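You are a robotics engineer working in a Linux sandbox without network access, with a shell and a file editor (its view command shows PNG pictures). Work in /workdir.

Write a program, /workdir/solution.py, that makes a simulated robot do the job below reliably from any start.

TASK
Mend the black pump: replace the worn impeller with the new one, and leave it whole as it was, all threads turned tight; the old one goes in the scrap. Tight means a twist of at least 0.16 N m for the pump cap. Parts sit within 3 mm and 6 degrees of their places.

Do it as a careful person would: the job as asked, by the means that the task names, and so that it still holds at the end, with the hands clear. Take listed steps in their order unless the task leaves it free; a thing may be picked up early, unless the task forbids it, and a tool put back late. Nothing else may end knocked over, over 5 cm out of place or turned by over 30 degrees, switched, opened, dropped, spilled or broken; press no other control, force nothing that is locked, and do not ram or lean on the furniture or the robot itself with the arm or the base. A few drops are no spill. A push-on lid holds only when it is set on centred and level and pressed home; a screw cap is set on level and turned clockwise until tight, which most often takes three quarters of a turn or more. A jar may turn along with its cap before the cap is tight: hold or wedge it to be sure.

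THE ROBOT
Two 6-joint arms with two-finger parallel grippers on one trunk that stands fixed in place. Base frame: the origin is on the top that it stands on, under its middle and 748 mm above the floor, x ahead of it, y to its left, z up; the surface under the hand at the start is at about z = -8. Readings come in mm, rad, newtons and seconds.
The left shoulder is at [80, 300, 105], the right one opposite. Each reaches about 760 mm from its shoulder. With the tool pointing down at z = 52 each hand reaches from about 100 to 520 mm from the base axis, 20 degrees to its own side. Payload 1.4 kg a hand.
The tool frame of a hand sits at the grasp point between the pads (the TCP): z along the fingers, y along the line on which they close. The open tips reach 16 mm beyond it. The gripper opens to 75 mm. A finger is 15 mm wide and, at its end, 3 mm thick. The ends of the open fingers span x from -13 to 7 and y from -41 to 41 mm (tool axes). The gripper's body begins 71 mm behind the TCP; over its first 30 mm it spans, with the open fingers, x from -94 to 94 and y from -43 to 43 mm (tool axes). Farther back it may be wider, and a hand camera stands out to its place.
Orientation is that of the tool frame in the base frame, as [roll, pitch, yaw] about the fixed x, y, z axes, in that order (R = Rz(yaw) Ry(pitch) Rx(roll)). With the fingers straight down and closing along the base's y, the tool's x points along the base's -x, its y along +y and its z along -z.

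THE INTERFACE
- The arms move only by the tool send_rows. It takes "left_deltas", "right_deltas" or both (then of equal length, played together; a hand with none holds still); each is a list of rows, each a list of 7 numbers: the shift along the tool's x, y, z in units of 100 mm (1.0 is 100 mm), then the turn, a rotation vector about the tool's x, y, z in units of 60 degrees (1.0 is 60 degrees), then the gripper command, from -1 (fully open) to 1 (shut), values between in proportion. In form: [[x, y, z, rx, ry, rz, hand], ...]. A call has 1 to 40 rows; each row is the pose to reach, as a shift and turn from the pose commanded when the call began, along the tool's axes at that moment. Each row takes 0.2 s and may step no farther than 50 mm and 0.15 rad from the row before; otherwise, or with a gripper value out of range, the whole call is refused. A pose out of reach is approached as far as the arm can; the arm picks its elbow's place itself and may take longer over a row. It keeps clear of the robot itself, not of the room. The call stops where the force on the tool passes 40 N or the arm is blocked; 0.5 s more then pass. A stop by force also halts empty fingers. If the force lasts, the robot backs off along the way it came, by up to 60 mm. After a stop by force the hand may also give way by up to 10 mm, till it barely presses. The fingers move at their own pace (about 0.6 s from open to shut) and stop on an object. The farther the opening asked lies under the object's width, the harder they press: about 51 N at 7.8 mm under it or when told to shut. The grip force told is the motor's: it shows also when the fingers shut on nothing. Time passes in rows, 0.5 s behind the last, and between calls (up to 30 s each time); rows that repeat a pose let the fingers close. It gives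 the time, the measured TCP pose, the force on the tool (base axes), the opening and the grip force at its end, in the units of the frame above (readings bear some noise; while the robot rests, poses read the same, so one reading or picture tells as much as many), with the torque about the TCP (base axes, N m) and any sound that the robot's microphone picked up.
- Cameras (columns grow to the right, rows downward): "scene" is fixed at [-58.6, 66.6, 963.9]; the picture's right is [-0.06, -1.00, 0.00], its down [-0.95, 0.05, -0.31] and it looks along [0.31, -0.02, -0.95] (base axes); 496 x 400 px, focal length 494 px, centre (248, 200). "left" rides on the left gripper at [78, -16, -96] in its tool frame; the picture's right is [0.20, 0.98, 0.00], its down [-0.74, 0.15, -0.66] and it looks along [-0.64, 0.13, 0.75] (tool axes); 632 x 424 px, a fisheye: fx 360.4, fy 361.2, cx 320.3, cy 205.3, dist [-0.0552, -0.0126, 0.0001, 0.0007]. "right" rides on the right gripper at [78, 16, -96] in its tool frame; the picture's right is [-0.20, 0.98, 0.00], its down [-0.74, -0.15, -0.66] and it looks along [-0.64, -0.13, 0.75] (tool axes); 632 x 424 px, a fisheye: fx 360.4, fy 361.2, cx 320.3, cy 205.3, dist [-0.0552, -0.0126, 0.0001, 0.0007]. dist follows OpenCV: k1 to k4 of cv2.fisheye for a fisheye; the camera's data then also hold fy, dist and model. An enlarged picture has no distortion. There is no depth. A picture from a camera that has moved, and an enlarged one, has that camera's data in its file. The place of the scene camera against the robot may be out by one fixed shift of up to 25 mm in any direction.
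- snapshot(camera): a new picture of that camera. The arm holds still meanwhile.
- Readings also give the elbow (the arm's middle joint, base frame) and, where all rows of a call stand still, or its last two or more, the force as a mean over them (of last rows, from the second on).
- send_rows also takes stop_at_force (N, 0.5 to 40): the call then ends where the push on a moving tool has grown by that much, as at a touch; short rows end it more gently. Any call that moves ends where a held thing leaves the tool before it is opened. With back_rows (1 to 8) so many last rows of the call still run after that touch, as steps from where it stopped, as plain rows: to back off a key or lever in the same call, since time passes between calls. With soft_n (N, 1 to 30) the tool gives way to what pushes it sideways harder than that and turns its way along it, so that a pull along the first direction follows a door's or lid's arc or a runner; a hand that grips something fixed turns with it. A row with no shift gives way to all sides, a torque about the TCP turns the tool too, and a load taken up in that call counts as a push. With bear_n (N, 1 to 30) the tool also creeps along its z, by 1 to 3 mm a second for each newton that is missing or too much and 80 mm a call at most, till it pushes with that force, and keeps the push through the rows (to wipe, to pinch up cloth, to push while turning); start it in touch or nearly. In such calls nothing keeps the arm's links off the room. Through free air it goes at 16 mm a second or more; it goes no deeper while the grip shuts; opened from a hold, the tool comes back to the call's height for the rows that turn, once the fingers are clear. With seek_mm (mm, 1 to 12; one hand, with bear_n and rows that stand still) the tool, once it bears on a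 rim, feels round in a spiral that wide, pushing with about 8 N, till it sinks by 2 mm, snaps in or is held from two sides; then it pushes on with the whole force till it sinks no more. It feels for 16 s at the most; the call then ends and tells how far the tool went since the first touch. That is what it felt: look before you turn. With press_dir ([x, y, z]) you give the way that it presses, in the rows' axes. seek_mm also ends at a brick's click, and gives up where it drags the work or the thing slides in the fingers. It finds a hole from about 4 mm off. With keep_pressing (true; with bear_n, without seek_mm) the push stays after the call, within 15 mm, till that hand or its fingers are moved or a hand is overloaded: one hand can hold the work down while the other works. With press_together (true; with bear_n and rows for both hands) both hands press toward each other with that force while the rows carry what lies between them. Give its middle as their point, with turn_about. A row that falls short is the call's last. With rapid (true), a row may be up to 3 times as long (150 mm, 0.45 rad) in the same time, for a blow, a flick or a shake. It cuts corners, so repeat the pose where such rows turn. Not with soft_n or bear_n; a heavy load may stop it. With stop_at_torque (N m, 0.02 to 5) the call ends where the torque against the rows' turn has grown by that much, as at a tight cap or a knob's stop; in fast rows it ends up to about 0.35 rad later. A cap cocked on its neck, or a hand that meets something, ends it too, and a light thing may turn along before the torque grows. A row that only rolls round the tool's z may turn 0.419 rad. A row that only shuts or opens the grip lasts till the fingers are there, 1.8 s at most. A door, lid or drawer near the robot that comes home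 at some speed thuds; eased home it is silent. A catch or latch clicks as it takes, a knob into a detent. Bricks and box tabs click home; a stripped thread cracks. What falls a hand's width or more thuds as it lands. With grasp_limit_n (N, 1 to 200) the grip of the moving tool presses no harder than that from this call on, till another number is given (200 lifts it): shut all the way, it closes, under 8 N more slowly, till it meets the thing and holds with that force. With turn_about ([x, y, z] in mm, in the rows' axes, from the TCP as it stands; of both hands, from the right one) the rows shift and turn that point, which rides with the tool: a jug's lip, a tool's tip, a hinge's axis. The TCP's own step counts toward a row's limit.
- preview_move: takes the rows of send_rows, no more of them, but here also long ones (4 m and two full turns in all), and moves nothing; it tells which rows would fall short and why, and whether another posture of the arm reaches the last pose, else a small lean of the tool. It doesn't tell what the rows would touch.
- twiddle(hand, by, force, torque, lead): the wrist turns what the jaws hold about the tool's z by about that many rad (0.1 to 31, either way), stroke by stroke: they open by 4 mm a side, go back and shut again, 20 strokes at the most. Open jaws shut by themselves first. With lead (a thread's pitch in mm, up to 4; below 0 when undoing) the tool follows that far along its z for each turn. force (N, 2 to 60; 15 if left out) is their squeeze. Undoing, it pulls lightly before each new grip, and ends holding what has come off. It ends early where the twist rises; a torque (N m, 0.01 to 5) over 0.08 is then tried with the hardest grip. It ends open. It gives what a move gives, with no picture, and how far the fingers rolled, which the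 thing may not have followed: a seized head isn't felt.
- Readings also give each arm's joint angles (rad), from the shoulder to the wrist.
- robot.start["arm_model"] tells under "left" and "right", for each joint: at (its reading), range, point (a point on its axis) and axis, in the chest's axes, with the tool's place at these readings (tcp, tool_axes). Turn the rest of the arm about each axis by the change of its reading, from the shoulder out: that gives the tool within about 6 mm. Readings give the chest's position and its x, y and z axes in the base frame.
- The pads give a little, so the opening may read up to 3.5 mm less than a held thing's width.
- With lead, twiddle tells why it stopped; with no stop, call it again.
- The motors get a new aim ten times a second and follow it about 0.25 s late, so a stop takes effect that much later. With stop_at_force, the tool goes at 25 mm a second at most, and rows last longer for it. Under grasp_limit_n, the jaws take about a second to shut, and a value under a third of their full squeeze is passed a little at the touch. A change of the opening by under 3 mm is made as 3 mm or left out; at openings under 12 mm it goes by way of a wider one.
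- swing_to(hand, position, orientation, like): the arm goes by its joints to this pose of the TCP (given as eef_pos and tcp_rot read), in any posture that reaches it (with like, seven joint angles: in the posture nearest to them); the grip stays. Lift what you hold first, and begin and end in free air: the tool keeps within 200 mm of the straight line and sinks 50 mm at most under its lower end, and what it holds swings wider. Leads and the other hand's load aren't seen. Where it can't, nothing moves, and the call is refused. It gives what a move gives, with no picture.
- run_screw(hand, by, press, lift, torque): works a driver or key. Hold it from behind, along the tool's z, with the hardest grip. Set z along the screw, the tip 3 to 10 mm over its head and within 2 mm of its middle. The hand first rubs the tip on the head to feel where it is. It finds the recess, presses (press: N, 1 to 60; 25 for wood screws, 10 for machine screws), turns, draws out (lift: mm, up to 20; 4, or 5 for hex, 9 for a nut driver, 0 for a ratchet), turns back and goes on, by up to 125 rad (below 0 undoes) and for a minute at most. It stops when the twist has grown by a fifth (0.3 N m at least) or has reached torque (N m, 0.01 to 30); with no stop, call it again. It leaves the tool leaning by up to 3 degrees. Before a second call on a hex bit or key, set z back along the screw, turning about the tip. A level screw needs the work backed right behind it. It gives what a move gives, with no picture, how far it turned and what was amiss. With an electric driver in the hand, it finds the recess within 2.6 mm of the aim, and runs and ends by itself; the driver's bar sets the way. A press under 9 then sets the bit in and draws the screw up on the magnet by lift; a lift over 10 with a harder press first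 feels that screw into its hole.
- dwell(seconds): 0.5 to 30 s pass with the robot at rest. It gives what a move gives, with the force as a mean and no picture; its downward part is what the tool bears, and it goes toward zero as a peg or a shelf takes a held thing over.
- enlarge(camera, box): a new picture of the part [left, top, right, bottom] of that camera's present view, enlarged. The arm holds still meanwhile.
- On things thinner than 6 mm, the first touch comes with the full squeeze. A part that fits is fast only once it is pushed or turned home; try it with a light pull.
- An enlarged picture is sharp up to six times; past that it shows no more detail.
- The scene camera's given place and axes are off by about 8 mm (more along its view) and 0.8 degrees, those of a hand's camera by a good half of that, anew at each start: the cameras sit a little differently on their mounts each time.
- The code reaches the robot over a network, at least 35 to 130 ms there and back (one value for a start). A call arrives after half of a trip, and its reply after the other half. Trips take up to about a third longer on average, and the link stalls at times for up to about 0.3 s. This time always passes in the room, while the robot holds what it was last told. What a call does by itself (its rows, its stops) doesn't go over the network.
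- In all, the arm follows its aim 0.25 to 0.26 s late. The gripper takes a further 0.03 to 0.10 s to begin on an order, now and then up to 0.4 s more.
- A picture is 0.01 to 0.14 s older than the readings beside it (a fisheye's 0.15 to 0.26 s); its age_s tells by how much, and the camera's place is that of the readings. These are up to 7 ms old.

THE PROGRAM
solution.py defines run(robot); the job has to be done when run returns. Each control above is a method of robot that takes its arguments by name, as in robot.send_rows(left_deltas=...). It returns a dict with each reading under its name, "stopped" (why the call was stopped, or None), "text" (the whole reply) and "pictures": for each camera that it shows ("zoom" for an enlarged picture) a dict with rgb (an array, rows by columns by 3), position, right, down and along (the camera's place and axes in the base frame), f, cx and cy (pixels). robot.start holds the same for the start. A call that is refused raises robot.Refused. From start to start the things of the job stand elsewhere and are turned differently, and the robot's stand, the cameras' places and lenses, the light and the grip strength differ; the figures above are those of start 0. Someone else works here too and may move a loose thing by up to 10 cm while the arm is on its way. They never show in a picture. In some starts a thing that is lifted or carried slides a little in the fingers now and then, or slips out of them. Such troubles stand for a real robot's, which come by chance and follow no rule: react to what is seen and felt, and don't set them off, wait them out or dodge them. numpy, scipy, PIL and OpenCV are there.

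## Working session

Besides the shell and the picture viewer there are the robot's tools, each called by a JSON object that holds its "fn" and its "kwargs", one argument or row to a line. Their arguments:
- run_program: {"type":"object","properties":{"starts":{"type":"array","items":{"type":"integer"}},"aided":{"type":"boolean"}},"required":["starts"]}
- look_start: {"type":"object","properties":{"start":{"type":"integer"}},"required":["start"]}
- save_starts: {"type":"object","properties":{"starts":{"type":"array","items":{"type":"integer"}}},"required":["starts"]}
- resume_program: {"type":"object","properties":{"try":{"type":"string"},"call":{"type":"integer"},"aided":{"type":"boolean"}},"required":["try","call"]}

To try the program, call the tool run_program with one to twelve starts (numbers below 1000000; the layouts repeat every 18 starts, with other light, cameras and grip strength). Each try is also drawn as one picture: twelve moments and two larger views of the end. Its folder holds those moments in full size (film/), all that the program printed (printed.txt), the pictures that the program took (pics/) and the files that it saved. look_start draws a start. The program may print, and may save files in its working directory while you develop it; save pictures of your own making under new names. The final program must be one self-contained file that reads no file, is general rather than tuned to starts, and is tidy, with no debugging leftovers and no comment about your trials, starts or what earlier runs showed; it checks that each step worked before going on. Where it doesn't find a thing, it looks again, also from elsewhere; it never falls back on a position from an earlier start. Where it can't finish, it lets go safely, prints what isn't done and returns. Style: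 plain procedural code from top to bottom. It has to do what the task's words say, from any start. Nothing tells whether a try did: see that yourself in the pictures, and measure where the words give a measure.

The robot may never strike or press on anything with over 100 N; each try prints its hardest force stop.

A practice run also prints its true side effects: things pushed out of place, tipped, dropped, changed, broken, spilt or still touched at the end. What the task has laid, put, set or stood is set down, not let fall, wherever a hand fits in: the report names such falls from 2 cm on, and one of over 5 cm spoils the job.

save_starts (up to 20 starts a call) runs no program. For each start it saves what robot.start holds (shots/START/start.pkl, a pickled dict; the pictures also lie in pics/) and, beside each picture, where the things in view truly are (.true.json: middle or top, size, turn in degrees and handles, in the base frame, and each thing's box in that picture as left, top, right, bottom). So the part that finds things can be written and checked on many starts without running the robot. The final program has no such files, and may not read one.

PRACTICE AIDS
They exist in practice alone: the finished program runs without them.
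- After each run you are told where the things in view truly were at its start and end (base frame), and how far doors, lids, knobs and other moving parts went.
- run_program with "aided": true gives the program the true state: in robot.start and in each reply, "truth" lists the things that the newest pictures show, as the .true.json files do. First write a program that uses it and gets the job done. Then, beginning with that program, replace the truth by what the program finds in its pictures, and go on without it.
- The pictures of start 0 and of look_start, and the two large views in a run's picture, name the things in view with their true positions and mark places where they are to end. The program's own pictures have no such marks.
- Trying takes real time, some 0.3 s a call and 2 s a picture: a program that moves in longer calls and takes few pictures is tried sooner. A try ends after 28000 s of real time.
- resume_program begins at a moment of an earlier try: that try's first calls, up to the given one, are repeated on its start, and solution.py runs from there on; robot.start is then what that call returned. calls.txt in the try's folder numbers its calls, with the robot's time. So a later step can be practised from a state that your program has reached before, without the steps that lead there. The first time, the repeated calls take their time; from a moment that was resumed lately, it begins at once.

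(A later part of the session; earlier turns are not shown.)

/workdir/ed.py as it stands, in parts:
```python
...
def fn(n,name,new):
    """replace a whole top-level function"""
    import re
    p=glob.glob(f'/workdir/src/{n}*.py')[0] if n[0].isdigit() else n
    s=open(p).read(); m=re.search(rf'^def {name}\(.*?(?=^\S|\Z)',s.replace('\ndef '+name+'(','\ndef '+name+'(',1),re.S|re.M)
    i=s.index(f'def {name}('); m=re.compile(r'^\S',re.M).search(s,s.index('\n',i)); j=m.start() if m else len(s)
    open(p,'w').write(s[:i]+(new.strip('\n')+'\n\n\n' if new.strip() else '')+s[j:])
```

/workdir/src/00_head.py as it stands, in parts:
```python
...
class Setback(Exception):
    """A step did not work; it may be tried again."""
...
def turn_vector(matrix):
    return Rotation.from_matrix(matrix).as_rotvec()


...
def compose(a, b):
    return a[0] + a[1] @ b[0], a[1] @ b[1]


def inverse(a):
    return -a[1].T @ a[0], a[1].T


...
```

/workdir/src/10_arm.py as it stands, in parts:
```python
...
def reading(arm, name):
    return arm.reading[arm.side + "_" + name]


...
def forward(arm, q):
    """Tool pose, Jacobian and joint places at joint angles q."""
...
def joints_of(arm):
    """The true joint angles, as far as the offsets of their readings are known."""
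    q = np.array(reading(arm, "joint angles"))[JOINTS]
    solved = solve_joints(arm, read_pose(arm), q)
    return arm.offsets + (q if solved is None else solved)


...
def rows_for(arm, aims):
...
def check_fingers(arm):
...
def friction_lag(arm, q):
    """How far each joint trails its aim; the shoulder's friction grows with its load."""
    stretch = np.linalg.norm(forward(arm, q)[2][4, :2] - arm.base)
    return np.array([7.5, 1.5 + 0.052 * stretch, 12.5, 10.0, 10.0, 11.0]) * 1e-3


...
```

```bash
cd /workdir && cat src/55_routes.py src/60_hand.py src/70_skills.py
```

```text
# ---------------------------------------------------------------- keeping clear

SAFE_GAP = 22.0
HAND_BODY = np.vstack([grid_of(np.linspace(-94, 100, 8), (-43, -15, 15, 43), (-71, -115)),
                       grid_of((-90, -44, 10), (-45, 0, 45), (-160, -220))])
HAND_SOLIDS = [("box", np.eye(3), HAND_BODY.min(0), HAND_BODY.max(0))]


def distance_to(solids, pose, points):
    local, distances = (points - pose[0]) @ pose[1], []
    for kind, *solid in solids:
        if kind == "box":
            frame, low, high = solid
            beyond = np.maximum(low - local @ frame, local @ frame - high)
        else:
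            axis, centre, low, high, radius, _ = solid
            along, across = (local - centre)[:, axis], np.linalg.norm(np.delete(local - centre, axis, 1), axis=1)
            beyond = np.c_[np.maximum(low - along, along - high), across - radius]
        distances.append(np.linalg.norm(np.maximum(beyond, 0), axis=1))
    return np.min(distances, axis=0)


def hand_points(arm, poses):
    """Points on the hand and on what it holds, at some tool poses."""
    local = [HAND_BODY] + [finger_corners(arm.opening, sign).reshape(-1, 3) for sign in (1, -1)]
    if arm.held:
        local.append(points_of(arm.held.shape, arm.hold)[::12])
    return np.vstack([np.vstack(local) @ axes.T + position for position, axes in poses])


def other_arm(cell, arm):
    return cell.helper if arm is cell.worker else cell.worker


def obstacles(cell, arm, ignore=()):
    """Solids and poses of all that this arm's hand has to keep clear of."""
    things = [t for t in cell.things if t.pose and all(t is not other for other in (arm.held, *ignore))]
    return [(t.shape.solids, t.pose) for t in things] + [(HAND_SOLIDS, tool_pose(other_arm(cell, arm)))]


def clearance(cell, arm, poses, ignore=()):
    """The smallest gap between the hand and the things around it, over some tool poses."""
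    points = hand_points(arm, poses)
    return min(distance_to(*obstacle, points).min() for obstacle in obstacles(cell, arm, ignore))


def hand_pose(arm, position, roll=0.0, lean=0.0):
    """Fingers down, rolled from the arm's own direction, then leaning away from its base."""
    return np.array(position, float), about_z(bearing(arm, position)) @ turn([0, -lean, 0]) @ about_z(roll) @ POINTING_DOWN


def lean_to_reach(arm, pose):
    """Joint angles for a pose, leaning the hand outward as little as is needed; None if no lean helps."""
    axis = about_z(bearing(arm, pose[0])) @ [0, -1, 0]
    postures = (posture_for(arm, (pose[0], turn(axis * lean) @ pose[1])) for lean in np.arange(0, 0.9, 0.06))
    return next((q for q in postures if q is not None), None)


def passes_own_body(arm, path):
    rows = rows_for(arm, path[::-1][::len(path) // 40 + 1][::-1])
    return "every row is in reach" in arm.robot.preview_move(**rows)["text"]


def joint_path(stops):
    return [q for a, b in zip(stops, stops[1:])
            for q in np.linspace(a, b, int(np.max(np.abs(b - a) / [0.08, 0.08, 0.09, 0.1, 0.1, 0.12])) + 2)[1:]]


def route_stop(arm, q, height, radius=None):
    """The posture q, raised to a height and moved in or out to a radius."""
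    position, axes = forward(arm, q)[0]
    if position[2] >= height and radius is None:
        return q
    place = arm.base + unit(position[:2] - arm.base) * radius if radius else position[:2]
    return lean_to_reach(arm, (np.r_[place, max(position[2], height)], axes))


def routes(cell, arm, start, goal):
    """Joint paths, the lowest first, that swing at the smaller radius of their ends if they can."""
    ends = [forward(arm, q)[0][0] for q in (start, goal)]
    if np.linalg.norm(ends[0] - ends[1]) < 70:
        yield joint_path([start, goal])
    inner = max(150, min(np.linalg.norm(end[:2] - arm.base) for end in ends))
    for radius in (inner, 220, None):
        for height in cell.table + np.array([70, 100, 135, 165, 195]):
            stops = [route_stop(arm, q, height, r) for q, r in ((start, None), (start, radius), (goal, radius), (goal, None))]
            if all(q is not None for q in stops):
                yield joint_path([start, *stops, goal])


def travel(cell, arm, pose):
    """Takes the hand to a pose by a route that keeps clear of everything known."""
    start, goal = joints_of(arm), lean_to_reach(arm, pose)
    if goal is None:
        raise Setback(f"the {arm.side} arm cannot reach far enough")
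    room = clearance(cell, arm, [forward(arm, q)[0] for q in (start, goal)]) - 3
    for gap in (min(SAFE_GAP, room), min(8, room - 3)):
        for path in routes(cell, arm, start, goal):
            if clearance(cell, arm, [forward(arm, q)[0] for q in path]) >= gap and passes_own_body(arm, path):
                follow(arm, path)
                if np.linalg.norm(pose_error(arm, forward(arm, goal)[0])) > 25:
                    raise Setback(f"the {arm.side} arm has fallen short of its goal")
                return
    raise Setback(f"no clear way for the {arm.side} arm")


def parking_place(arm):
    """Drawn in along the way that the arm stood at first, which is known to be free."""
    return np.r_[arm.base, 165] + about_z(arm.home) @ [150, 0, 0]


def park(cell, arm, roll=0.0):
    pose = hand_pose(arm, parking_place(arm), roll)
    if np.linalg.norm(pose_error(arm, pose)) > 15:
        travel(cell, arm, pose)


# ---------------------------------------------------------------- looking with a hand

PUMP_BOX, PART_BOX = [130, 0, 510, 255], [200, 0, 460, 230]


def take_picture(robot, camera, box=None):
    reply = robot.enlarge(camera=camera, box=box) if box else robot.snapshot(camera=camera)
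    return make_view(next(iter(reply["pictures"].values())))


def calibrate_camera(cell, arm):
    """Finds how the hand's camera really sits, from the outline of the fingers against the table."""
    best, inward = 0.0, -np.sign(arm.base[1])
    for roll in (0, 0.8 * inward, -0.6 * inward):
        park(cell, arm, roll)
        sights = []
        for opening in (75, 40):
            set_opening(arm, opening)
            arm.reading = arm.robot.dwell(seconds=0.5)
            sights.append((take_picture(arm.robot, arm.side, FINGER_BOX), finger_shape(reading(arm, "finger_gap"))))
        fingers, share = locate_fingers(sights, read_pose(arm))
        if share > best:
            best, arm.mount = share, compose(inverse(fingers), read_pose(arm))
        if best > 0.68:
            break


def look(arm, box=None):
    """A picture from the hand, taken once the arm is at rest, since pictures lag behind the readings."""
    arm.reading = arm.robot.dwell(seconds=0.5)
    check_fingers(arm)
    view, tool = take_picture(arm.robot, arm.side, box), tool_pose(arm)
    view.pose = compose(compose(tool, arm.mount or upright(0, 0, 0)), compose(inverse(read_pose(arm)), view.pose))
    block_fingers(view, tool, reading(arm, "finger_gap"))
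    return view


def calibrate_joints(arm, sightings):
    """Finds the joint offsets with which several sightings of a fixed, upright thing agree.

    A sighting is the read joint angles and the thing's pose in the tool frame.
    """
    def misfit(x):
        seen = [compose(forward(arm, q + x[4:])[0], pose) for q, pose in sightings]
        errors = [np.r_[p + RIM * axes[:, 2] - x[:3], 90 * turn_vector(axes @ about_z(-x[3]))] for p, axes in seen]
        return np.concatenate([*errors, x[4:] * [60, 50, 35, 14, 14, 10]])

    first = compose(forward(arm, sightings[0][0])[0], sightings[0][1])
    guess = np.r_[first[0] + RIM * UP, heading(first[1]), np.zeros(6)]
    x = least_squares(misfit, guess, loss="soft_l1", x_scale=[1] * 3 + [0.01] * 7).x
    arm.aim, arm.offsets = arm.aim + x[4:] - arm.offsets, x[4:]
    return upright(x[0], x[1], x[2] - RIM, x[3])


# ---------------------------------------------------------------- measuring from close by

def sight_pump(cell, arm, spread=(6, 4)):
    """Measures the pump, and with it all that is seated in it."""
    view, pump = look(arm, PUMP_BOX), cell.pump
    pose, share = locate(view, pump.shape, pump.pose, spread, steps(0.005 * spread[0], 0.05), 0.03, in_the_way(arm))
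    if share < 0.35:
        raise Setback("the pump does not show")
    pump.pose = pose
    for thing in cell.things:
        if thing.seat:
            thing.pose = compose(pose, thing.seat)
    return view


def sight(cell, arm, thing, spread):
    """Measures a thing under the hand; what sits on the pump's axis is measured by the pump."""
    if thing.seat and not thing.seat[0][:2].any():
        sight_pump(cell, arm, (min(spread[0], 10), 5))
        return
    view, rough = look(arm, PUMP_BOX if thing is cell.tray else PART_BOX), spread[0] > 6
    turns = steps(thing.period / 2 if rough else min(0.08, thing.period), 0.08)
    others = [(cell.pump.shape, cell.pump.pose)] + in_the_way(arm)
    pose, share = locate(view, thing.shape, thing.pose, spread, turns, 0.12 if rough and thing.grip else 0.04, others)
    if share < 0.4:
        thing.lost = True
        raise Setback(f"the {thing.name} is not where it was")
    thing.pose = pose


def check_hold(arm):
    """Measures how the held thing sits between the fingers."""
    view, thing = look(arm, PART_BOX), arm.held
    pose, share = locate(view, thing.shape, held_pose(arm), (5, 5), steps(min(0.15, thing.period), 0.075), 0.15)
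    if share > 0.4:
        arm.hold = compose(inverse(tool_pose(arm)), pose)


# ---------------------------------------------------------------- taking and setting down

PAD = np.array([-1.5, 0.0, 10.0])
LEANS = sorted(steps(1.5, 0.11), key=abs)


def grip_pose(thing, yaw, lean=0.0, short=0.0):
    """The tool pose that holds a thing where it is, or stands some way short of that."""
    grip, axis = thing.grip, thing.pose[1][:, 2]
    axes = turn_between(UP, grip.facing * axis) @ about_z(yaw) @ turn([0, -lean, 0]) @ POINTING_DOWN
    level = grip.level + 3 * abs(lean) * (grip is thing.top)
    return thing.pose[0] + level * axis - axes @ (PAD + [0, grip.side, short]), axes


def easiest(cell, arm, options, floor, ignore=()):
    """Of (cost, tool pose, ...) options, the cheapest that the arm reaches with room around it; else None."""
    ranked = []
    for cost, pose, *rest in options:
        heights = hand_points(arm, [pose])[:, 2] - floor
        q = posture_for(arm, pose) if heights[:len(HAND_BODY)].min() > 14 and (arm.held or heights.min() > 2) else None
        if q is None or np.any(q != keep_within_limits(arm, q, 0.1)):
            continue
        beyond = pose[0] + about_z(bearing(arm, pose[0])) @ [12, 0, 15]
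        gap = clearance(cell, arm, [pose], ignore)
        if gap > 2 and solve_joints(arm, (beyond, pose[1]), q) is not None:
            ranked.append((cost + 0.3 * abs(q[5]) + 0.1 * max(0, SAFE_GAP - gap), q, (pose, *rest)))
    ranked.sort(key=lambda entry: entry[0])
    return next((option for _, q, option in ranked[:25] if passes_own_body(arm, [q])), None)


def choose_grip(cell, arm, thing, most_lean=1.6):
    """The yaw and the least lean of the hand with which to take a thing; None if this arm cannot."""
    direction, floor = bearing(arm, thing.pose[0]), points_of(thing.shape, thing.pose)[:, 2].min()
    if thing.grip is cell.cap.top:
        yaws = heading(thing.pose[1]) + np.array([0, np.pi])
    else:
        yaws = direction + steps(3.0, 0.25)
    for lean in [lean for lean in LEANS if abs(lean) <= most_lean]:
        options = [(0, grip_pose(thing, yaw, lean), yaw, lean) for yaw in yaws]
        choice = easiest(cell, arm, options, min(floor, cell.table + 20), [thing, cell.pump] if thing.seat else [thing])
        if choice:
            return choice[1:]
    return None


def close_on(arm, thing):
    """Shuts the fingers, which centres the thing between them."""
    relax(arm)
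    position, axes = compose(inverse(tool_pose(arm)), thing.pose)
    grip, gap = thing.grip, set_opening(arm, 0)
    if not max(1.0, grip.width - 6) < gap < grip.width + 6:
        thing.lost = True
        set_opening(arm, grip.opening)
        raise Setback(f"the fingers have missed the {thing.name}")
    position[1] = grip.side - grip.level * axes[1, 2]
    arm.held, arm.hold = thing, (position, axes)


def lift_clear(cell, arm):
    thing = arm.held
    height = RIM + 20 - points_of(thing.shape, thing.seat)[:, 2].min() if thing.seat else 30
    set_seat(cell, thing, None)
    rise(arm, height, 4)
    check_hold(arm)


def grasp(cell, arm, thing):
    """Closes in on a thing by sight and grips it."""
    set_opening(arm, thing.grip.opening)
    for short, spread in ((55, (36, 12)), (30, None)):
        stance = choose_grip(cell, arm, thing)
        if stance is None:
            raise Setback(f"the {arm.side} hand cannot get at the {thing.name}")
        travel(cell, arm, grip_pose(thing, *stance, short))
        if spread:
            sight(cell, arm, thing, spread)
    settle(arm, grip_pose(thing, *stance, 18), 1.5)
    sight(cell, arm, thing, (5, 4))
    settle(arm, grip_pose(thing, *stance, 12), 1.2)
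    move_straight(arm, grip_pose(thing, *stance), 2.0)
    settle(arm, grip_pose(thing, *stance), 1.5, 4)
    close_on(arm, thing)


def let_go(arm, distance):
    relax(arm)
    thing = arm.held
    thing.pose, thing.lost = held_pose(arm), False
    thing.left_at = thing.pose[0]
    set_opening(arm, thing.grip.opening)
    rise(arm, distance, 5, way=-tool_pose(arm)[1][:, 2])


def choose_landing(cell, arm, spots, ignore=()):
    """The tool pose that stands the held thing on one of some spots, tilted no more than need be."""
    for tilt in np.arange(0, 0.7, 0.11):
        options = []
        for rank, spot in enumerate(spots):
            lean = turn(about_z(bearing(arm, spot)) @ [0, -tilt, 0])
            poses = [(spot + UP * arm.held.radius * np.sin(tilt), lean @ about_z(yaw)) for yaw in steps(np.pi, 0.25)]
            options += [(0.5 * rank, compose(pose, inverse(arm.hold))) for pose in poses]
        choice = easiest(cell, arm, options, cell.table, ignore)
        if choice:
            return choice[0]
    raise Setback(f"the {arm.side} hand finds nowhere to set the {arm.held.name} down")


def set_down(cell, arm, pose):
    """Lowers the held thing until the tool lags behind its aim, which tells that it stands, and lets go."""
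    travel(cell, arm, (pose[0] + 40 * UP, pose[1]))
    settle(arm, (pose[0] + 12 * UP, pose[1]), 3, 2)
    for depth in range(-4, 36, 5):
        move_straight(arm, (pose[0] - depth * UP, pose[1]), 2.5, free=False)
        if depth > 0 and tool_pose(arm)[0][2] - pose[0][2] + depth > 5:
            let_go(arm, 40)
            return
    raise Setback(f"nothing bears the {arm.held.name} where it was to stand")


def on_table(cell, points):
    """Whether points lie within what stands on the table, seen along the table's sides."""
    leaflet = cell.leaflet.pose
    known = [np.r_[arm.base, 0] for arm in cell.arms] + cell.landmarks
    known += [leaflet[0] + leaflet[1] @ (x, -96, 0) for x in (-210, 210)]
    sides = heading(leaflet[1]) + grid_of(np.arange(4) * np.pi / 2, (-0.25, 0, 0.25)).sum(1)
    outward = np.array([np.cos(sides), np.sin(sides), 0 * sides])
    return np.all(points @ outward < np.max(np.array(known) @ outward, axis=0) - 30, axis=1)


def free_spots(cell, arms, thing):
    """Bare places on the table that all the given arms reach with ease, the best first."""
    spots = grid_of(np.arange(160.0, 480, 15), np.arange(-650.0, 650, 15), [cell.table])
    gap = np.min([distance_to(*obstacle, spots + lift * UP) - 0.5 * lift
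                  for obstacle in obstacles(cell, arms[0]) for lift in (0, 100, 200)], axis=0)
    radii = np.array([np.linalg.norm(spots[:, :2] - arm.base, axis=1) for arm in arms])
    cost = (5 * np.maximum(0, 105 - gap) + 3 * np.maximum(0, np.abs(radii - 290) - 60).sum(0)
            + 3 * np.maximum(0, 200 - spots[:, 0]) + 0.5 * np.linalg.norm(spots - cell.pump.pose[0], axis=1))
    chosen = []
    for k in np.argsort(cost):
        if len(chosen) < 4 and gap[k] > thing.radius + 15 and all(np.linalg.norm(spots[k] - s) > 40 for s in chosen):
            chosen += [spots[k]] if on_table(cell, spots[k:k + 1])[0] else []
    return chosen


def put_aside(cell, arm):
    arms = [arm] if arm is cell.worker else [arm, cell.worker]
    set_down(cell, arm, choose_landing(cell, arm, free_spots(cell, arms, arm.held)))


def held_squarely(arm):
    position, axes = inverse(arm.hold)
    pad = position + axes @ PAD
    return axes[2, 2] < -np.cos(0.14) and np.linalg.norm(pad[:2]) < 5 and pad[2] < arm.held.top.level + 4.5


def turn_over(cell, giver):
    """Holds out a thing that was taken from its underside, and has the other hand take it by its top."""
    thing, taker = giver.held, other_arm(cell, giver)
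    toward = turn_between(UP, unit(np.r_[taker.base - giver.base, 0]))
    meeting = np.r_[(giver.base + taker.base) / 2 + (190, 0), cell.table + 280]
    options = [(0, compose((meeting, toward @ about_z(spin)), inverse(giver.hold))) for spin in steps(3.0, 0.25)]
    choice = easiest(cell, giver, options, cell.table)
    if choice is None:
        raise Setback(f"the {giver.side} hand cannot hold out the {thing.name}")
    park(cell, taker)
    travel(cell, giver, choice[0])
    try:
        thing.pose, thing.grip, giver.held = held_pose(giver), thing.top, None
        grasp(cell, taker, thing)
    finally:
        thing.grip, giver.held = thing.under, thing
    let_go(giver, 50)
    thing.grip = thing.top
    park(cell, giver)
    check_hold(taker)


def pick_up(cell, thing):
    """Lifts a thing with the working hand if that can take it about straight, else with the hand that can."""
    worker, helper = cell.worker, cell.helper
    if thing.lost:
        find(cell, thing)
    thing.grip = thing.top if tilt_of(thing.pose[1]) < 1.1 else thing.under
    ways = [(worker, 0.25), (helper, 0.0), (worker, 0.7), (helper, 0.7), (worker, 1.6), (helper, 1.6)]
    arm = next((arm for arm, most_lean in ways if choose_grip(cell, arm, thing, most_lean)), None)
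    if arm is None:
        thing.lost = True
        raise Setback(f"neither hand can get at the {thing.name}")
    park(cell, other_arm(cell, arm))
    grasp(cell, arm, thing)
    lift_clear(cell, arm)


def fetch(cell, thing, squarely):
    """Gets a thing into the working hand, top up; to sit squarely there it may have to be set down and taken again."""
    for _ in range(8):
        arm = next((arm for arm in cell.arms if arm.held), None)
        if arm is None:
            pick_up(cell, thing)
        elif thing.grip is thing.under:
            turn_over(cell, arm)
        elif arm is cell.worker and (held_squarely(arm) or not squarely):
            return
        else:
            put_aside(cell, arm)
            park(cell, cell.helper)
    raise Setback(f"the {thing.name} will not sit well in the fingers")
```

```bash
cd /workdir && grep -h "tight" runs/056_start*/dev.txt | grep -v "Not done" | cut -c1-90; grep -c mended runs/056_start*/dev.txt | tr '\n' ' '; echo; sed -n 652,658p runs/056_start75/calls.txt | cut -c1-260; cat dev_post.py; cat b.sh ed.py
```

```text
743#672  tight 1.1 T[287, 86, 86]y-96t0
879#796  tight 1.17 T[285, 82, 93]y-97t0
730#668  tight 0.85 T[298, -185, 93]y15t0
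769#655  tight 1.41 T[402, -195, 84]y-41t0
783#702  tight 0.75 T[343, -224, 84]y-50t0
732#656  tight 1.06 T[351, -176, 86]y134t0
832#679  tight 1.39 T[246, -289, 93]y-92t0
804#698  tight 0.95 T[311, -203, 84]y134t0
849#741  tight 0.82 T[281, 121, 89]y50t0
797#719  tight 1.41 T[338, 151, 88]y-135t0
687#633  tight 1.09 T[282, 118, 92]y-137t0
708#661  tight 1.43 T[313, 73, 86]y-105t0
runs/056_start72/dev.txt:1 runs/056_start73/dev.txt:1 runs/056_start74/dev.txt:1 runs/056_start75/dev.txt:0 runs/056_start76/dev.txt:1 runs/056_start77/dev.txt:1 runs/056_start78/dev.txt:0 runs/056_start79/dev.txt:1 runs/056_start80/dev.txt:1 runs/056_start81/dev.txt:0 runs/056_start82/dev.txt:1 runs/056_start83/dev.txt:1 
652 766.7 s send_rows
653 767.5 s send_rows
654 768.4 s send_rows
655 769.2 s send_rows
656 770.1 s send_rows
657 771.1 s send_rows
658 772.0 s send_rows


# ---- development helpers
import pickle,time,traceback,zlib
np.set_printoptions(precision=1,suppress=True,linewidth=200)
LOG=[]; DEV=SimpleNamespace(cell=None,T={},t=0,calls=0,keep=True)
def rel(a,b):
    p,R=compose(inverse(a),b); return f"{p}{np.degrees(turn_vector(R))}"
def dump():
    for e in LOG:
        if 'rgb' in e['pic']: e['pic']=dict(e['pic']); e['pic']['png']=cv2.imencode('.jpg',e['pic'].pop('rgb'),[1,97])[1]
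    pickle.dump(LOG,open('log.pkl','wb'))
class Spy:
    def __init__(s,r): s.r=r; s.start=r.start; s.Refused=r.Refused; s.see(r.start)
    def see(s,r):
        DEV.t=r.get('time_s',DEV.t)
        for t in r.get('truth') or []:
            o=DEV.T.get(t['name']); DEV.T[t['name']]=t
            if o and 'centre' in t and DEV.cell and t['name'] in NAMES.values() and not any(a.held and NAMES[a.held.name]==t['name'] for a in DEV.cell.arms) and np.linalg.norm(np.subtract(o['centre'],t['centre']))>12:
                say('MOVED',t['name'],o['centre'],t['centre'],t['tilt'])
        if r.get('stopped'): say('STOP',r['stopped'].split('): ')[-1][:60].split(';')[0])
        if r.get('sound'): say('SOUND',r['sound'])
        if 'out of reach' in r.get('text','') and 'time_s' in r: say('OOR',r['text'][r['text'].find('out of reach')+48:][:80].replace('\n',' '))
        return r
    def __getattr__(s,n):
        def f(**k):
            DEV.calls+=1; r=getattr(s.r,n)(**k)
            if n=='preview_move' and 'every row is in reach' not in r['text'] and DEV.calls>getattr(DEV,'lp',-9)+1: say('preview',r['text'][30:110].replace('\n',' '))
            if n=='preview_move' and 'every row is in reach' not in r['text']: DEV.lp=DEV.calls
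            return r if n=='preview_move' else s.see(r)
        return f
NAMES={'cap':'pump cap','strainer':'coin strainer','worn impeller':'worn impeller','new impeller':'new impeller','scrap tray':'scrap','leaflet':'leaflet','pump':'pump cap'}
def say(*a): print(f'{DEV.t:.0f}#{DEV.calls}',*a)
def tz(th):
    t=DEV.T.get(NAMES[th.name]); return t and f"T{[int(x) for x in t['centre']]}y{t['yaw']:.0f}t{t['tilt']}"
def wrapf(name,after=None,before=None):
    f=globals()[name]
    def g(*a,**k):
        b=before(*a,**k) if before else None
        r=f(*a,**k)
        if after: after(r,b,*a,**k)
        return r
    globals()[name]=g
def _mv(v,b,p,*a): v.entry=dict(tag='',pic=p,items=[],t=DEV.t,truth=list(DEV.T.values())); LOG.append(v.entry)
wrapf('make_view',_mv)
wrapf('look',lambda v,b,arm,box=None:v.entry.update(side=arm.side,tool=tool_pose(arm),pose=v.pose,q=joints_of(arm),gap=reading(arm,'finger_gap')))
def _loc(r,b,view,shape,pose,*a,**k):
    n=next((t.name for t in DEV.cell.things if t.shape is shape),'?')
    if n=='pump' and shape.edges[:,2].max()>90: n='capped'
    view.entry['items'].append((n,r[0],r[1]))
    if r[1]<.48 and 'confirm' not in ''.join(traceback.format_stack()): say('low',n,round(r[1],2),'pic',len(LOG)-1)
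wrapf('locate',_loc)
wrapf('make_cell',lambda c,b,r:setattr(DEV,'cell',c))
wrapf('locate_fingers',lambda r,b,*a:say('fingers',round(r[1],2)))
wrapf('survey_pump',lambda r,b,cell,arm:say('pump',arm.side,cell.pump.pose[0],np.degrees(arm.offsets)))
wrapf('check_hold',lambda r,b,arm:say('hold',arm.held.name[:4],rel(b,arm.hold),tz(arm.held)),lambda arm:arm.hold)
wrapf('grasp',None,lambda cell,arm,th:say('take',arm.side,th.name,tz(th)))
wrapf('note_place',lambda r,b,cell,th,p:say('found',th.name,p[0],f'y{np.degrees(heading(p[1])):.0f}t{np.degrees(tilt_of(p[1])):.0f}',tz(th)))
wrapf('confirm',lambda r,b,cell,v,th,p:r[1]>.4 and say(' confirm',th.name[:4],r[0][0],f't{np.degrees(tilt_of(r[0][1])):.0f}',round(r[1],2),'pic',len(LOG)-1))
wrapf('panorama',lambda r,b,cell,arm,p:say('panorama',arm.side,p,len(r),'to pic',len(LOG)-1))
wrapf('close_on',None,lambda arm,th:th.name!='cap' and say(' at',rel(tool_pose(arm),th.pose).split(']')[0]))
wrapf('let_go',lambda r,b,arm,*a:say('let go',b.name,b.pose[0],tz(b)),lambda arm,*a:arm.held)
wrapf('press',lambda r,b,arm,f:say(' press',f,in_pump(DEV.cell,arm)[0],reading(arm,'wrist_force')[2],tz(arm.held)))
wrapf('turn_tight',lambda r,b,cell,arm:r and say(' tight',reading(arm,'wrist_torque')[2],tz(cell.cap)))
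wrapf('comes_off',lambda r,b,arm:say(' off?',round(tool_pose(arm)[0][2]-b,1)),lambda arm:tool_pose(arm)[0][2])
wrapf('check_seated',lambda r,b,cell,arm,th,s:say('seated',rel(cell.pump.pose,LOG[-1]['items'][-1][1]),round(LOG[-1]['items'][-1][2],2),tz(th)))
wrapf('back_off',None,lambda c:say('BACK OFF pic',len(LOG)-1))
def checkpoint(cell,name):
    r=cell.robot; R=[a.reading for a in cell.arms]; cell.robot=None
    for a in cell.arms: a.robot=None; a.reading={k:v for k,v in a.reading.items() if k!='pictures'}
    pickle.dump(cell,open(f'cell_{DEV.calls}.pkl','wb')); cell.robot=r
    for a,x in zip(cell.arms,R): a.robot=r; a.reading=x
wrapf('lift_clear',lambda r,b,cell,arm:checkpoint(cell,''))
def resume(run,call,skip,scenario=None,stop=99):
    global make_cell,persist
    DEV.width=200
    def make_cell(robot):
        c=pickle.load(open(f'/workdir/runs/{run}/cell_{call}.pkl','rb')); c.robot=robot; DEV.cell=c; DEV.calls=call
        for a in c.arms: a.robot=robot
        for t,f in zip(c.things,FRESH(robot).things):
            t.__dict__.setdefault('left_at',t.pose[0]); [t.__dict__.setdefault(k,v) for k,v in f.__dict__.items()]
            if t is not c.pump and t is not c.stand: u=t.grip is t.under; t.shape,t.top,t.under,t.tint,t.grain=f.shape,f.top,f.under,f.tint,f.grain; t.grip=t.under if u else t.top
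        DEV.cell=c
        if scenario: scenario(c)
        return c
    p=persist; n=[0]
    def persist(c,*a):
        n[0]+=1
        return True if n[0]<=skip or n[0]>stop else p(c,*a)
FRESH=make_cell
def drop(cell,x,y):
    arm=cell.worker; th=arm.held; p,R=tool_pose(arm); d=cell.pump.pose[0]+cell.pump.pose[1]@[x,y,0]-held_pose(arm)[0]; d[2]=0
    move_straight(arm,(p+d,R),5); th.pose=held_pose(arm); th.left_at=th.pose[0]; set_opening(arm,45); th.lost=True; cell.robot.dwell(seconds=2); cell.robot.snapshot(camera=arm.side); say('DROP',th.name,x,y,tz(th)); back_off(cell)
PERSIST=persist
def drops(cell,places):
    th=cell.worker.held
    for x,y in places:
        drop(cell,x,y); checkpoint(cell,'')
        def again(cell): fetch(cell,th,True); hover_over_pump(cell,cell.worker); rise(cell.worker,12)
        ok=PERSIST(cell,again); say('RECOVERED' if ok else 'Error FAILED')
        if not ok: break
_run=run
def run(robot):
    import io,contextlib
    buf=io.StringIO(); t0=time.time(); c0=time.process_time()
    try:
        with contextlib.redirect_stdout(buf):
            try: _run(Spy(robot))
            except Exception: print('CRASH',traceback.format_exc()[-900:])
    finally:
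        dump(); text=buf.getvalue(); open('dev.txt','w').write(text)
        L=text.split('\n'); keys=('Setback','STOP','MOVED','DROP','OOR','Not done','mended','CRASH','Error','RECOV')
        print(' | '.join(l[:110] for l in L if any(k in l for k in keys))[:DEV.__dict__.get('width',420)],f'[{time.time()-t0:.0f}s cpu {time.process_time()-c0:.0f}, {sum(" press 9" in l for l in L)} pecks, {len(LOG)} pics]')
cat src/[0-9]*.py > solution.py; [ "$1" = final ] || cat dev_post.py "$@" >> solution.py
import glob
def sub(n,a,b,count=1):
    p=glob.glob(f'/workdir/src/{n}*.py')[0] if n[0].isdigit() else n
    s=open(p).read()
    assert s.count(a)>=1,('missing',n,a[:60])
    assert count==0 or s.count(a)==count,('count',s.count(a),n,a[:60])
    open(p,'w').write(s.replace(a,b))
def fn(n,name,new):
    """replace a whole top-level function"""
    import re
    p=glob.glob(f'/workdir/src/{n}*.py')[0] if n[0].isdigit() else n
    s=open(p).read(); m=re.search(rf'^def {name}\(.*?(?=^\S|\Z)',s.replace('\ndef '+name+'(','\ndef '+name+'(',1),re.S|re.M)
    i=s.index(f'def {name}('); m=re.compile(r'^\S',re.M).search(s,s.index('\n',i)); j=m.start() if m else len(s)
    open(p,'w').write(s[:i]+(new.strip('\n')+'\n\n\n' if new.strip() else '')+s[j:])
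```

```bash
cd /workdir && cat > /tmp/e.py <<'EOF'
exec(open('/workdir/ed.py').read())
fn('10','send','''
def in_short_steps(arm, aims):
    """The aims, with more put between them wherever a step would be too long for a row."""
    filled = []
    for previous, aim in zip([arm.aim, *aims], aims):
        shift, rotation = compose(inverse(forward(arm, previous)[0]), forward(arm, aim)[0])
        parts = int(max(np.linalg.norm(shift) / 42, np.linalg.norm(turn_vector(rotation)) / 0.135)) + 1
        filled += list(np.linspace(previous, aim, parts + 1)[1:])
    return filled


def send(arm, aims):
    """Plays joint aims as rows, keeps track of the aim that is left standing and tells whether all were in reach."""
    aims = in_short_steps(arm, aims)
    for first in range(0, len(aims), 18):
        batch = aims[first:first + 18]
        arm.reading = arm.robot.send_rows(**rows_for(arm, batch))
        cut_short = bool(arm.reading["stopped"]) or "out of reach" in arm.reading["text"]
        arm.aim = joints_of(arm) if cut_short else batch[-1]
        check_fingers(arm)
        if arm.reading["stopped"]:
            raise Setback(f"the {arm.side} arm was stopped on its way")
        if cut_short:
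            return False
    return True
''')
fn('10','follow','''
def follow(arm, path, free=True):
    """Follows a joint path, leading each joint by the lag that its friction causes."""
    before = joints_of(arm)
    lead, last, aims = arm.aim - before, before, []
    for q in path:
        moving, lag = np.abs(q - last) > 1e-3, friction_lag(arm, q)
        lead = np.where(moving, np.sign(q - last) * lag, np.clip(lead, -lag, lag))
        last = np.where(moving, q, last)
        aims.append(q + lead)
    if send(arm, aims) and free:
        after = joints_of(arm)
        slid = (after - before) * np.sign(lead) > 0.006
        arm.aim = arm.aim - 0.4 * slid * (arm.aim - after - lead)
''')
EOF
python3 /tmp/e.py && cat src/65_find.py
```

```text
# ---------------------------------------------------------------- searching the table

TILE = 90.0
TUMBLED = (0.7, 1.57, 2.0, 2.42, np.pi)
ROLLS = (-1.4, -0.85, -0.4, 0.0, 0.4, 0.85, 1.4)


def in_the_way(arm):
    return [(arm.held.shape, held_pose(arm))] if arm.held else []


def look_out(cell, arm, box=None):
    """A picture for searching; it notes where it was taken and what may hide things in it."""
    view = look(arm, box)
    view.arm, view.tool = arm, tool_pose(arm)
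    view.others = in_the_way(arm) + [(t.shape, t.pose) for t in (cell.stand, cell.pump, cell.leaflet) if not t.lost]
    return view


def blank_known(cell, view):
    """Blanks out the outlines of known things, so that they are not taken for something else."""
    known = [t for t in cell.things if not (t.lost or t.seat or t is view.arm.held)]
    points = np.vstack([seen_edges(view, t.shape, t.pose, view.others)[0] for t in known])
    for point, pixel in zip(points, np.round(project(view, points)).astype(int).tolist()):
        cv2.circle(view.blocked, pixel, round(2 * pixels_per_mm(view, point)), 255, -1)


def panorama(cell, arm, position):
    """Pictures from a hand that rolls round at one place."""
    views = []
    park(cell, other_arm(cell, arm))
    if not arm.held:
        set_opening(arm, 0)
    for roll in ROLLS:
        q = lean_to_reach(arm, hand_pose(arm, position, roll))
        if q is not None and clearance(cell, arm, [forward(arm, q)[0]]) > 15 and passes_own_body(arm, [q]):
            travel(cell, arm, forward(arm, q)[0])
            views.append(look_out(cell, arm))
            blank_known(cell, views[-1])
    return views


def lookouts(cell, last_place):
    """Arms and places to look from: over where a thing was last, from where the hands park, and from the middle."""
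    def short_of(arm, place, back):
        offset = place[:2] - arm.base
        return arm, np.r_[arm.base + unit(offset) * np.clip(np.linalg.norm(offset) - back, 150, 400), cell.table + 160]

    places = [short_of(cell.worker, last_place, back) for back in (0, 170)] if last_place is not None else []
    places += [(arm, parking_place(arm)) for arm in (cell.worker, cell.helper)]
    middle = np.array([250.0, 0, 0]) if cell.pump.lost else cell.pump.pose[0]
    return places + [short_of(arm, middle, 200 if cell.pump.lost else 30) for arm in (cell.worker, cell.helper)]


def has_tint(thing, tones):
    tint = tones @ [[1, 1], [-1, 0], [0, -1]]
    return np.all((tint > thing.tint[0]) & (tint < thing.tint[1]), axis=-1)


def of_its_colour(view, thing):
    """Marks the pixels at and next to which the picture has a thing's tint."""
    size = view.focal[0] / 120
    mask = has_tint(thing, cv2.GaussianBlur(view.tone, (0, 0), size))
    return cv2.dilate(mask.astype(np.uint8), np.ones((2 * round(size) - 1,) * 2))


def match_scores(view, shape, places, axes, blur):
    """How much of a shape matches at some places. Tipped and seen from afar, it must not pass for any long edge."""
    middle = places.mean(0)
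    points, tangents, weights = outline(shape, (view.pose[0] - middle) @ axes)
    stride = np.count_nonzero(weights) // 90 + 1
    pick = np.flatnonzero(weights)[::stride]
    points, tangents, weights = points[pick] @ axes.T, tangents[pick] @ axes.T, weights[pick] * stride
    agreement = edge_agreement(view, points + places[:, None], tangents, blur * pixels_per_mm(view, middle))
    if view.fisheye is None or tilt_of(axes) < 0.1:
        return agreement @ weights
    directions = (pixels_and_normals(view, points + middle, tangents)[1] @ [1, 1j]) ** 2
    return agreement @ weights - 0.8 * np.abs(np.maximum(agreement, 0) @ (weights * directions))


def scan(view, thing, tiles, rotations, step, reach=TILE / 2):
    """For each tile and rotation, the best (score, pose) of a thing that rests there, among places of its colour."""
    shifts = grid_of(steps(reach, step), steps(reach, step), [0])
    tinted, found = of_its_colour(view, thing), []
    for tile in tiles:
        middles = tile + shifts + thing.shape.edges[:, 2].mean() * UP
        likely = (sample(tinted, project(view, middles)) > 0) & ~behind(view, middles, view.others)
        for axes in rotations if likely.any() else ():
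            turned = thing.shape.edges[:, :3] @ axes.T
            places = tile + shifts[likely] - np.r_[turned.mean(0)[:2], turned[:, 2].min(initial=0)]
            scores = match_scores(view, thing.shape, places, axes, 0.6 * step)
            found.append((scores.max(), (places[scores.argmax()], axes)))
    return found


def foremost(found, count, per_place):
    """The best of some (score, pose, ...) entries, with only so many of them at one place."""
    kept = []
    for entry in sorted(found, key=lambda entry: -entry[0]):
        if len(kept) < count and sum(np.linalg.norm(entry[1][0] - other[1][0]) < 30 for other in kept) < per_place:
            kept.append(entry)
    return kept


def tiles_around(place, reach, height):
    tiles = grid_of(steps(reach, TILE), steps(reach, TILE), [0])
    return np.r_[place[:2], height] + tiles[np.linalg.norm(tiles, axis=1) <= reach]


def attitudes(thing, tilts, step=0.37):
    """Rotations of a thing that is tipped by each of some angles, toward all sides."""
    spins = np.arange(0, max(thing.period, 0.1) - 0.01, 0.2 if thing.radius > 50 else 0.35)
    return [about_z(side) @ turn([tilt, 0, 0]) @ about_z(spin) for tilt in tilts for spin in spins
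            for side in np.linspace(0, 2 * np.pi, 1 + int(2 * np.pi / step * np.sin(tilt)), endpoint=False)]


def pump_candidates(cell, view, tiles):
    """The pump is sought by its cap."""
    tiles = np.vstack([tiles + (CAP_SEAT + lift) * UP for lift in (-12, 12)])
    caps = scan(view, cell.cap, tiles, [about_z(k * np.pi / 4) for k in range(4)], 6.5)
    for _, (position, _) in foremost(caps, 5, 1):
        ray = position + 20 * UP - view.pose[0]
        shifts = np.array([ray * k + (x, y, 0) for k, x, y in grid_of(steps(0.12, 0.04), (-4, 4), (-4, 4))])
        foot = upright(*(position - CAP_SEAT * UP))
        for pose, _ in best_places(view, cell.pump.shape, foot, shifts, steps(np.pi, 0.12), blur=4, count=2, apart=12):
            pose, share = fit([(view, cell.pump.shape)], pose, 9, slack=(30, 30, 20, 0.06, 0.06, 0.2))
            yield share * np.mean(in_sight(view, project(view, points_of(cell.pump.shape, pose)))) ** 0.5, pose


def candidates(cell, view, thing, tiles, tilts):
    if thing is cell.pump:
        return pump_candidates(cell, view, tiles)
    return foremost(scan(view, thing, tiles, attitudes(thing, tilts), 1.6 + 0.1 * thing.radius), 5, 1)


def whereabouts(cell, thing, lookout):
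    """Tiles and tilts to search, the likeliest first. A part that was lost may lie on the pump or have tumbled."""
    searches = [(tiles_around(lookout, 600, cell.table), [0])]
    if thing.grip and thing.pose:
        searches.append((tiles_around(thing.left_at, 330, cell.table), TUMBLED))
        on_pump = cell.pump.pose[0] + np.outer([IMPELLER_SEAT, SHAFT_TOP, STRAINER_SEAT, RIM], UP)
        over_pump = np.linalg.norm((thing.left_at - cell.pump.pose[0])[:2]) < 60
        searches.insert(0 if over_pump else 2, (on_pump, [0, 0.3, 0.6]))
        searches.append((np.vstack([on_pump, tiles_around(on_pump[0], TILE, cell.table + 37)]), [0, *TUMBLED]))
    return searches


def evidence(view, thing, pose):
    """Refines a pose; gives it with the number of edges confirmed beyond those that chance would give."""
    pose, share = fit([(view, thing.shape)], pose, 1.7 * thing.grain, view.others, (8, 8, 5, 0.2, 0.2, 0.3))
    return (share - 0.35) * seen_edges(view, thing.shape, pose, view.others)[2].sum(), pose


def ways_to_lie(cell, view, thing, pose):
    """The best matches, for every tilt, of a part at about the same place in the picture."""
    points, poses, step = points_of(thing.shape, pose), [], 2.6 * thing.grain / thing.radius
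    tiles, ray = [np.r_[points.mean(0)[:2], points[:, 2].min()]], points.mean(0) - view.pose[0]
    if tiles[0][2] > cell.table + 20:
        tiles = tiles[0] + np.outer(cell.table + np.linspace(37, RIM, 7) - tiles[0][2], ray / ray[2])
    for tilt in np.linspace(0, np.pi, round(np.pi / step)):
        matches = scan(view, thing, tiles, attitudes(thing, [tilt], step), thing.grain, 12 + 3 * thing.grain)
        poses += [match[1] for match in foremost(matches, 8, 8)]
    return poses


def credible(cell, view, thing, pose):
    """Whether a match has the thing's colour, rests on something and lies where no other part is known to be."""
    points = points_of(thing.shape, pose)
    pixels = project(view, points.mean(0) + np.vstack([part * (points - points.mean(0)) for part in (0.4, 0.8)]))
    seen = in_sight(view, pixels)
    if thing.tint and has_tint(thing, sample(view.tone, pixels))[seen].sum() <= 0.4 * seen.sum():
        return False
    if thing.grip and points[:, 2].min() > cell.table + 25 and distance_to(cell.pump.shape.solids, cell.pump.pose, points).min() > 8:
        return False
    return not any(np.linalg.norm(t.pose[0] - pose[0]) < 30 for t in cell.things if t.grip and not (t.lost or t.seat))


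def confirm(cell, view, thing, pose):
    """Enlarges a candidate; gives its pose and its share, marked down if it is hidden or edge-on."""
    travel(cell, view.arm, view.tool)
    pixels = project(view, points_of(thing.shape, pose))
    middle, half = (pixels.max(0) + pixels.min(0)) / 2, max(45, 0.8 * np.ptp(pixels, axis=0).max())
    close = look_out(cell, view.arm, np.clip([middle - half, middle + half], 0, view.size).astype(int).ravel().tolist())
    rivals = ways_to_lie(cell, close, thing, pose) if thing.grip and thing.pose else []
    blank_known(cell, close)
    if rivals:
        pose = max((evidence(close, thing, start) for start in (pose, *rivals)), key=lambda found: found[0])[1]
    spread = (10, 1 if thing is cell.tray and view.arm is cell.worker else 8)
    lean = 0.05 if tilt_of(pose[1]) < 0.2 else 0.3
    pose, share = locate(close, thing.shape, pose, spread, steps(min(0.24, thing.period), 0.08), lean, close.others)
    eye = (close.pose[0] - pose[0]) @ pose[1]
    shown = seen_edges(close, thing.shape, pose, close.others)[2].sum() / outline(thing.shape, eye)[2].sum()
    return pose, share * min(1, 2 * shown, 0.75 + abs(unit(eye)[2])) * credible(cell, close, thing, pose)


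def spot(cell, views, thing):
    """The pose of a thing that shows in one of the views, else None."""
    best, best_share = None, 0.46
    for tiles, tilts in whereabouts(cell, thing, views[0].tool[0]):
        found = [(*match, view) for view in views for match in candidates(cell, view, thing, tiles, tilts)]
        for _, pose, view in foremost(found, 7 if tilts is TUMBLED else 4, 2):
            pose, share = confirm(cell, view, thing, pose)
            if share > best_share:
                best, best_share = pose, share
            if best_share > 0.55:
                return best
    return best


def spot_leaflet(cell, views):
    """The leaflet is too large for one view; it stands about square to the pump."""
    shape, (origin, axes) = cell.leaflet.shape, cell.pump.pose
    places = origin + grid_of(steps(420, 12), np.arange(100, 450, 12), [0]) @ axes.T
    found = []
    for angle in steps(0.36, 0.06):
        rotation = axes @ about_z(angle)
        points, tangents = shape.edges[::5, :3] @ rotation.T + places[:, None], shape.edges[::5, 3:6] @ rotation.T
        scores = sum(edge_agreement(view, points, tangents, 6).sum(1) for view in views)
        found += [(scores[k], (places[k], rotation)) for k in np.argsort(-scores)[:3]]
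    fits = []
    for _, pose in sorted(found, key=lambda entry: -entry[0])[:10]:
        sights = [(view, shape) for view in views if len(seen_edges(view, shape, pose)[0]) > 70]
        fits += [fit(sights, pose, 12, slack=(20, 20, 2, 0.01, 0.01, 0.1))] if sights else []
    pose, share = max(fits, key=lambda result: result[1], default=(None, 0))
    return pose if share > 0.35 else None


def find(cell, *things):
    """Looks for those of the things that are lost, from one place after another."""
    lost = [thing for thing in things if thing.lost]
    for arm, position in lookouts(cell, lost[0].left_at) if lost else ():
        views = panorama(cell, arm, position)
        for thing in lost if views else ():
            pose = spot_leaflet(cell, views) if thing is cell.leaflet else spot(cell, views, thing)
            if pose:
                note_place(cell, thing, pose)
        lost = [thing for thing in lost if thing.lost]
        if not lost:
            return
    if lost:
        raise NotFound(f"the {lost[0].name} is nowhere to be seen")


def set_seat(cell, thing, seat):
    """Notes where in the pump a thing sits; None if it has come out."""
    thing.seat = seat
    if seat:
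        thing.pose, thing.lost = compose(cell.pump.pose, seat), False
        thing.left_at = thing.pose[0]
    if thing is cell.cap:
        cell.pump.shape = pump_shape(seat[0][2] if on_thread(thing) else None)


def on_thread(cap):
    return bool(cap.seat) and np.linalg.norm(cap.seat[0][:2]) < 4 and cap.seat[0][2] < THREAD_START + 2


def note_place(cell, thing, pose):
    thing.pose, thing.lost = pose, False
    if thing.left_at is None and thing is not cell.pump:
        thing.left_at = pose[0]
    if thing.grip:
        seat = compose(inverse(cell.pump.pose), pose)
        set_seat(cell, thing, seat if np.linalg.norm(seat[0][:2]) < 40 else None)
```

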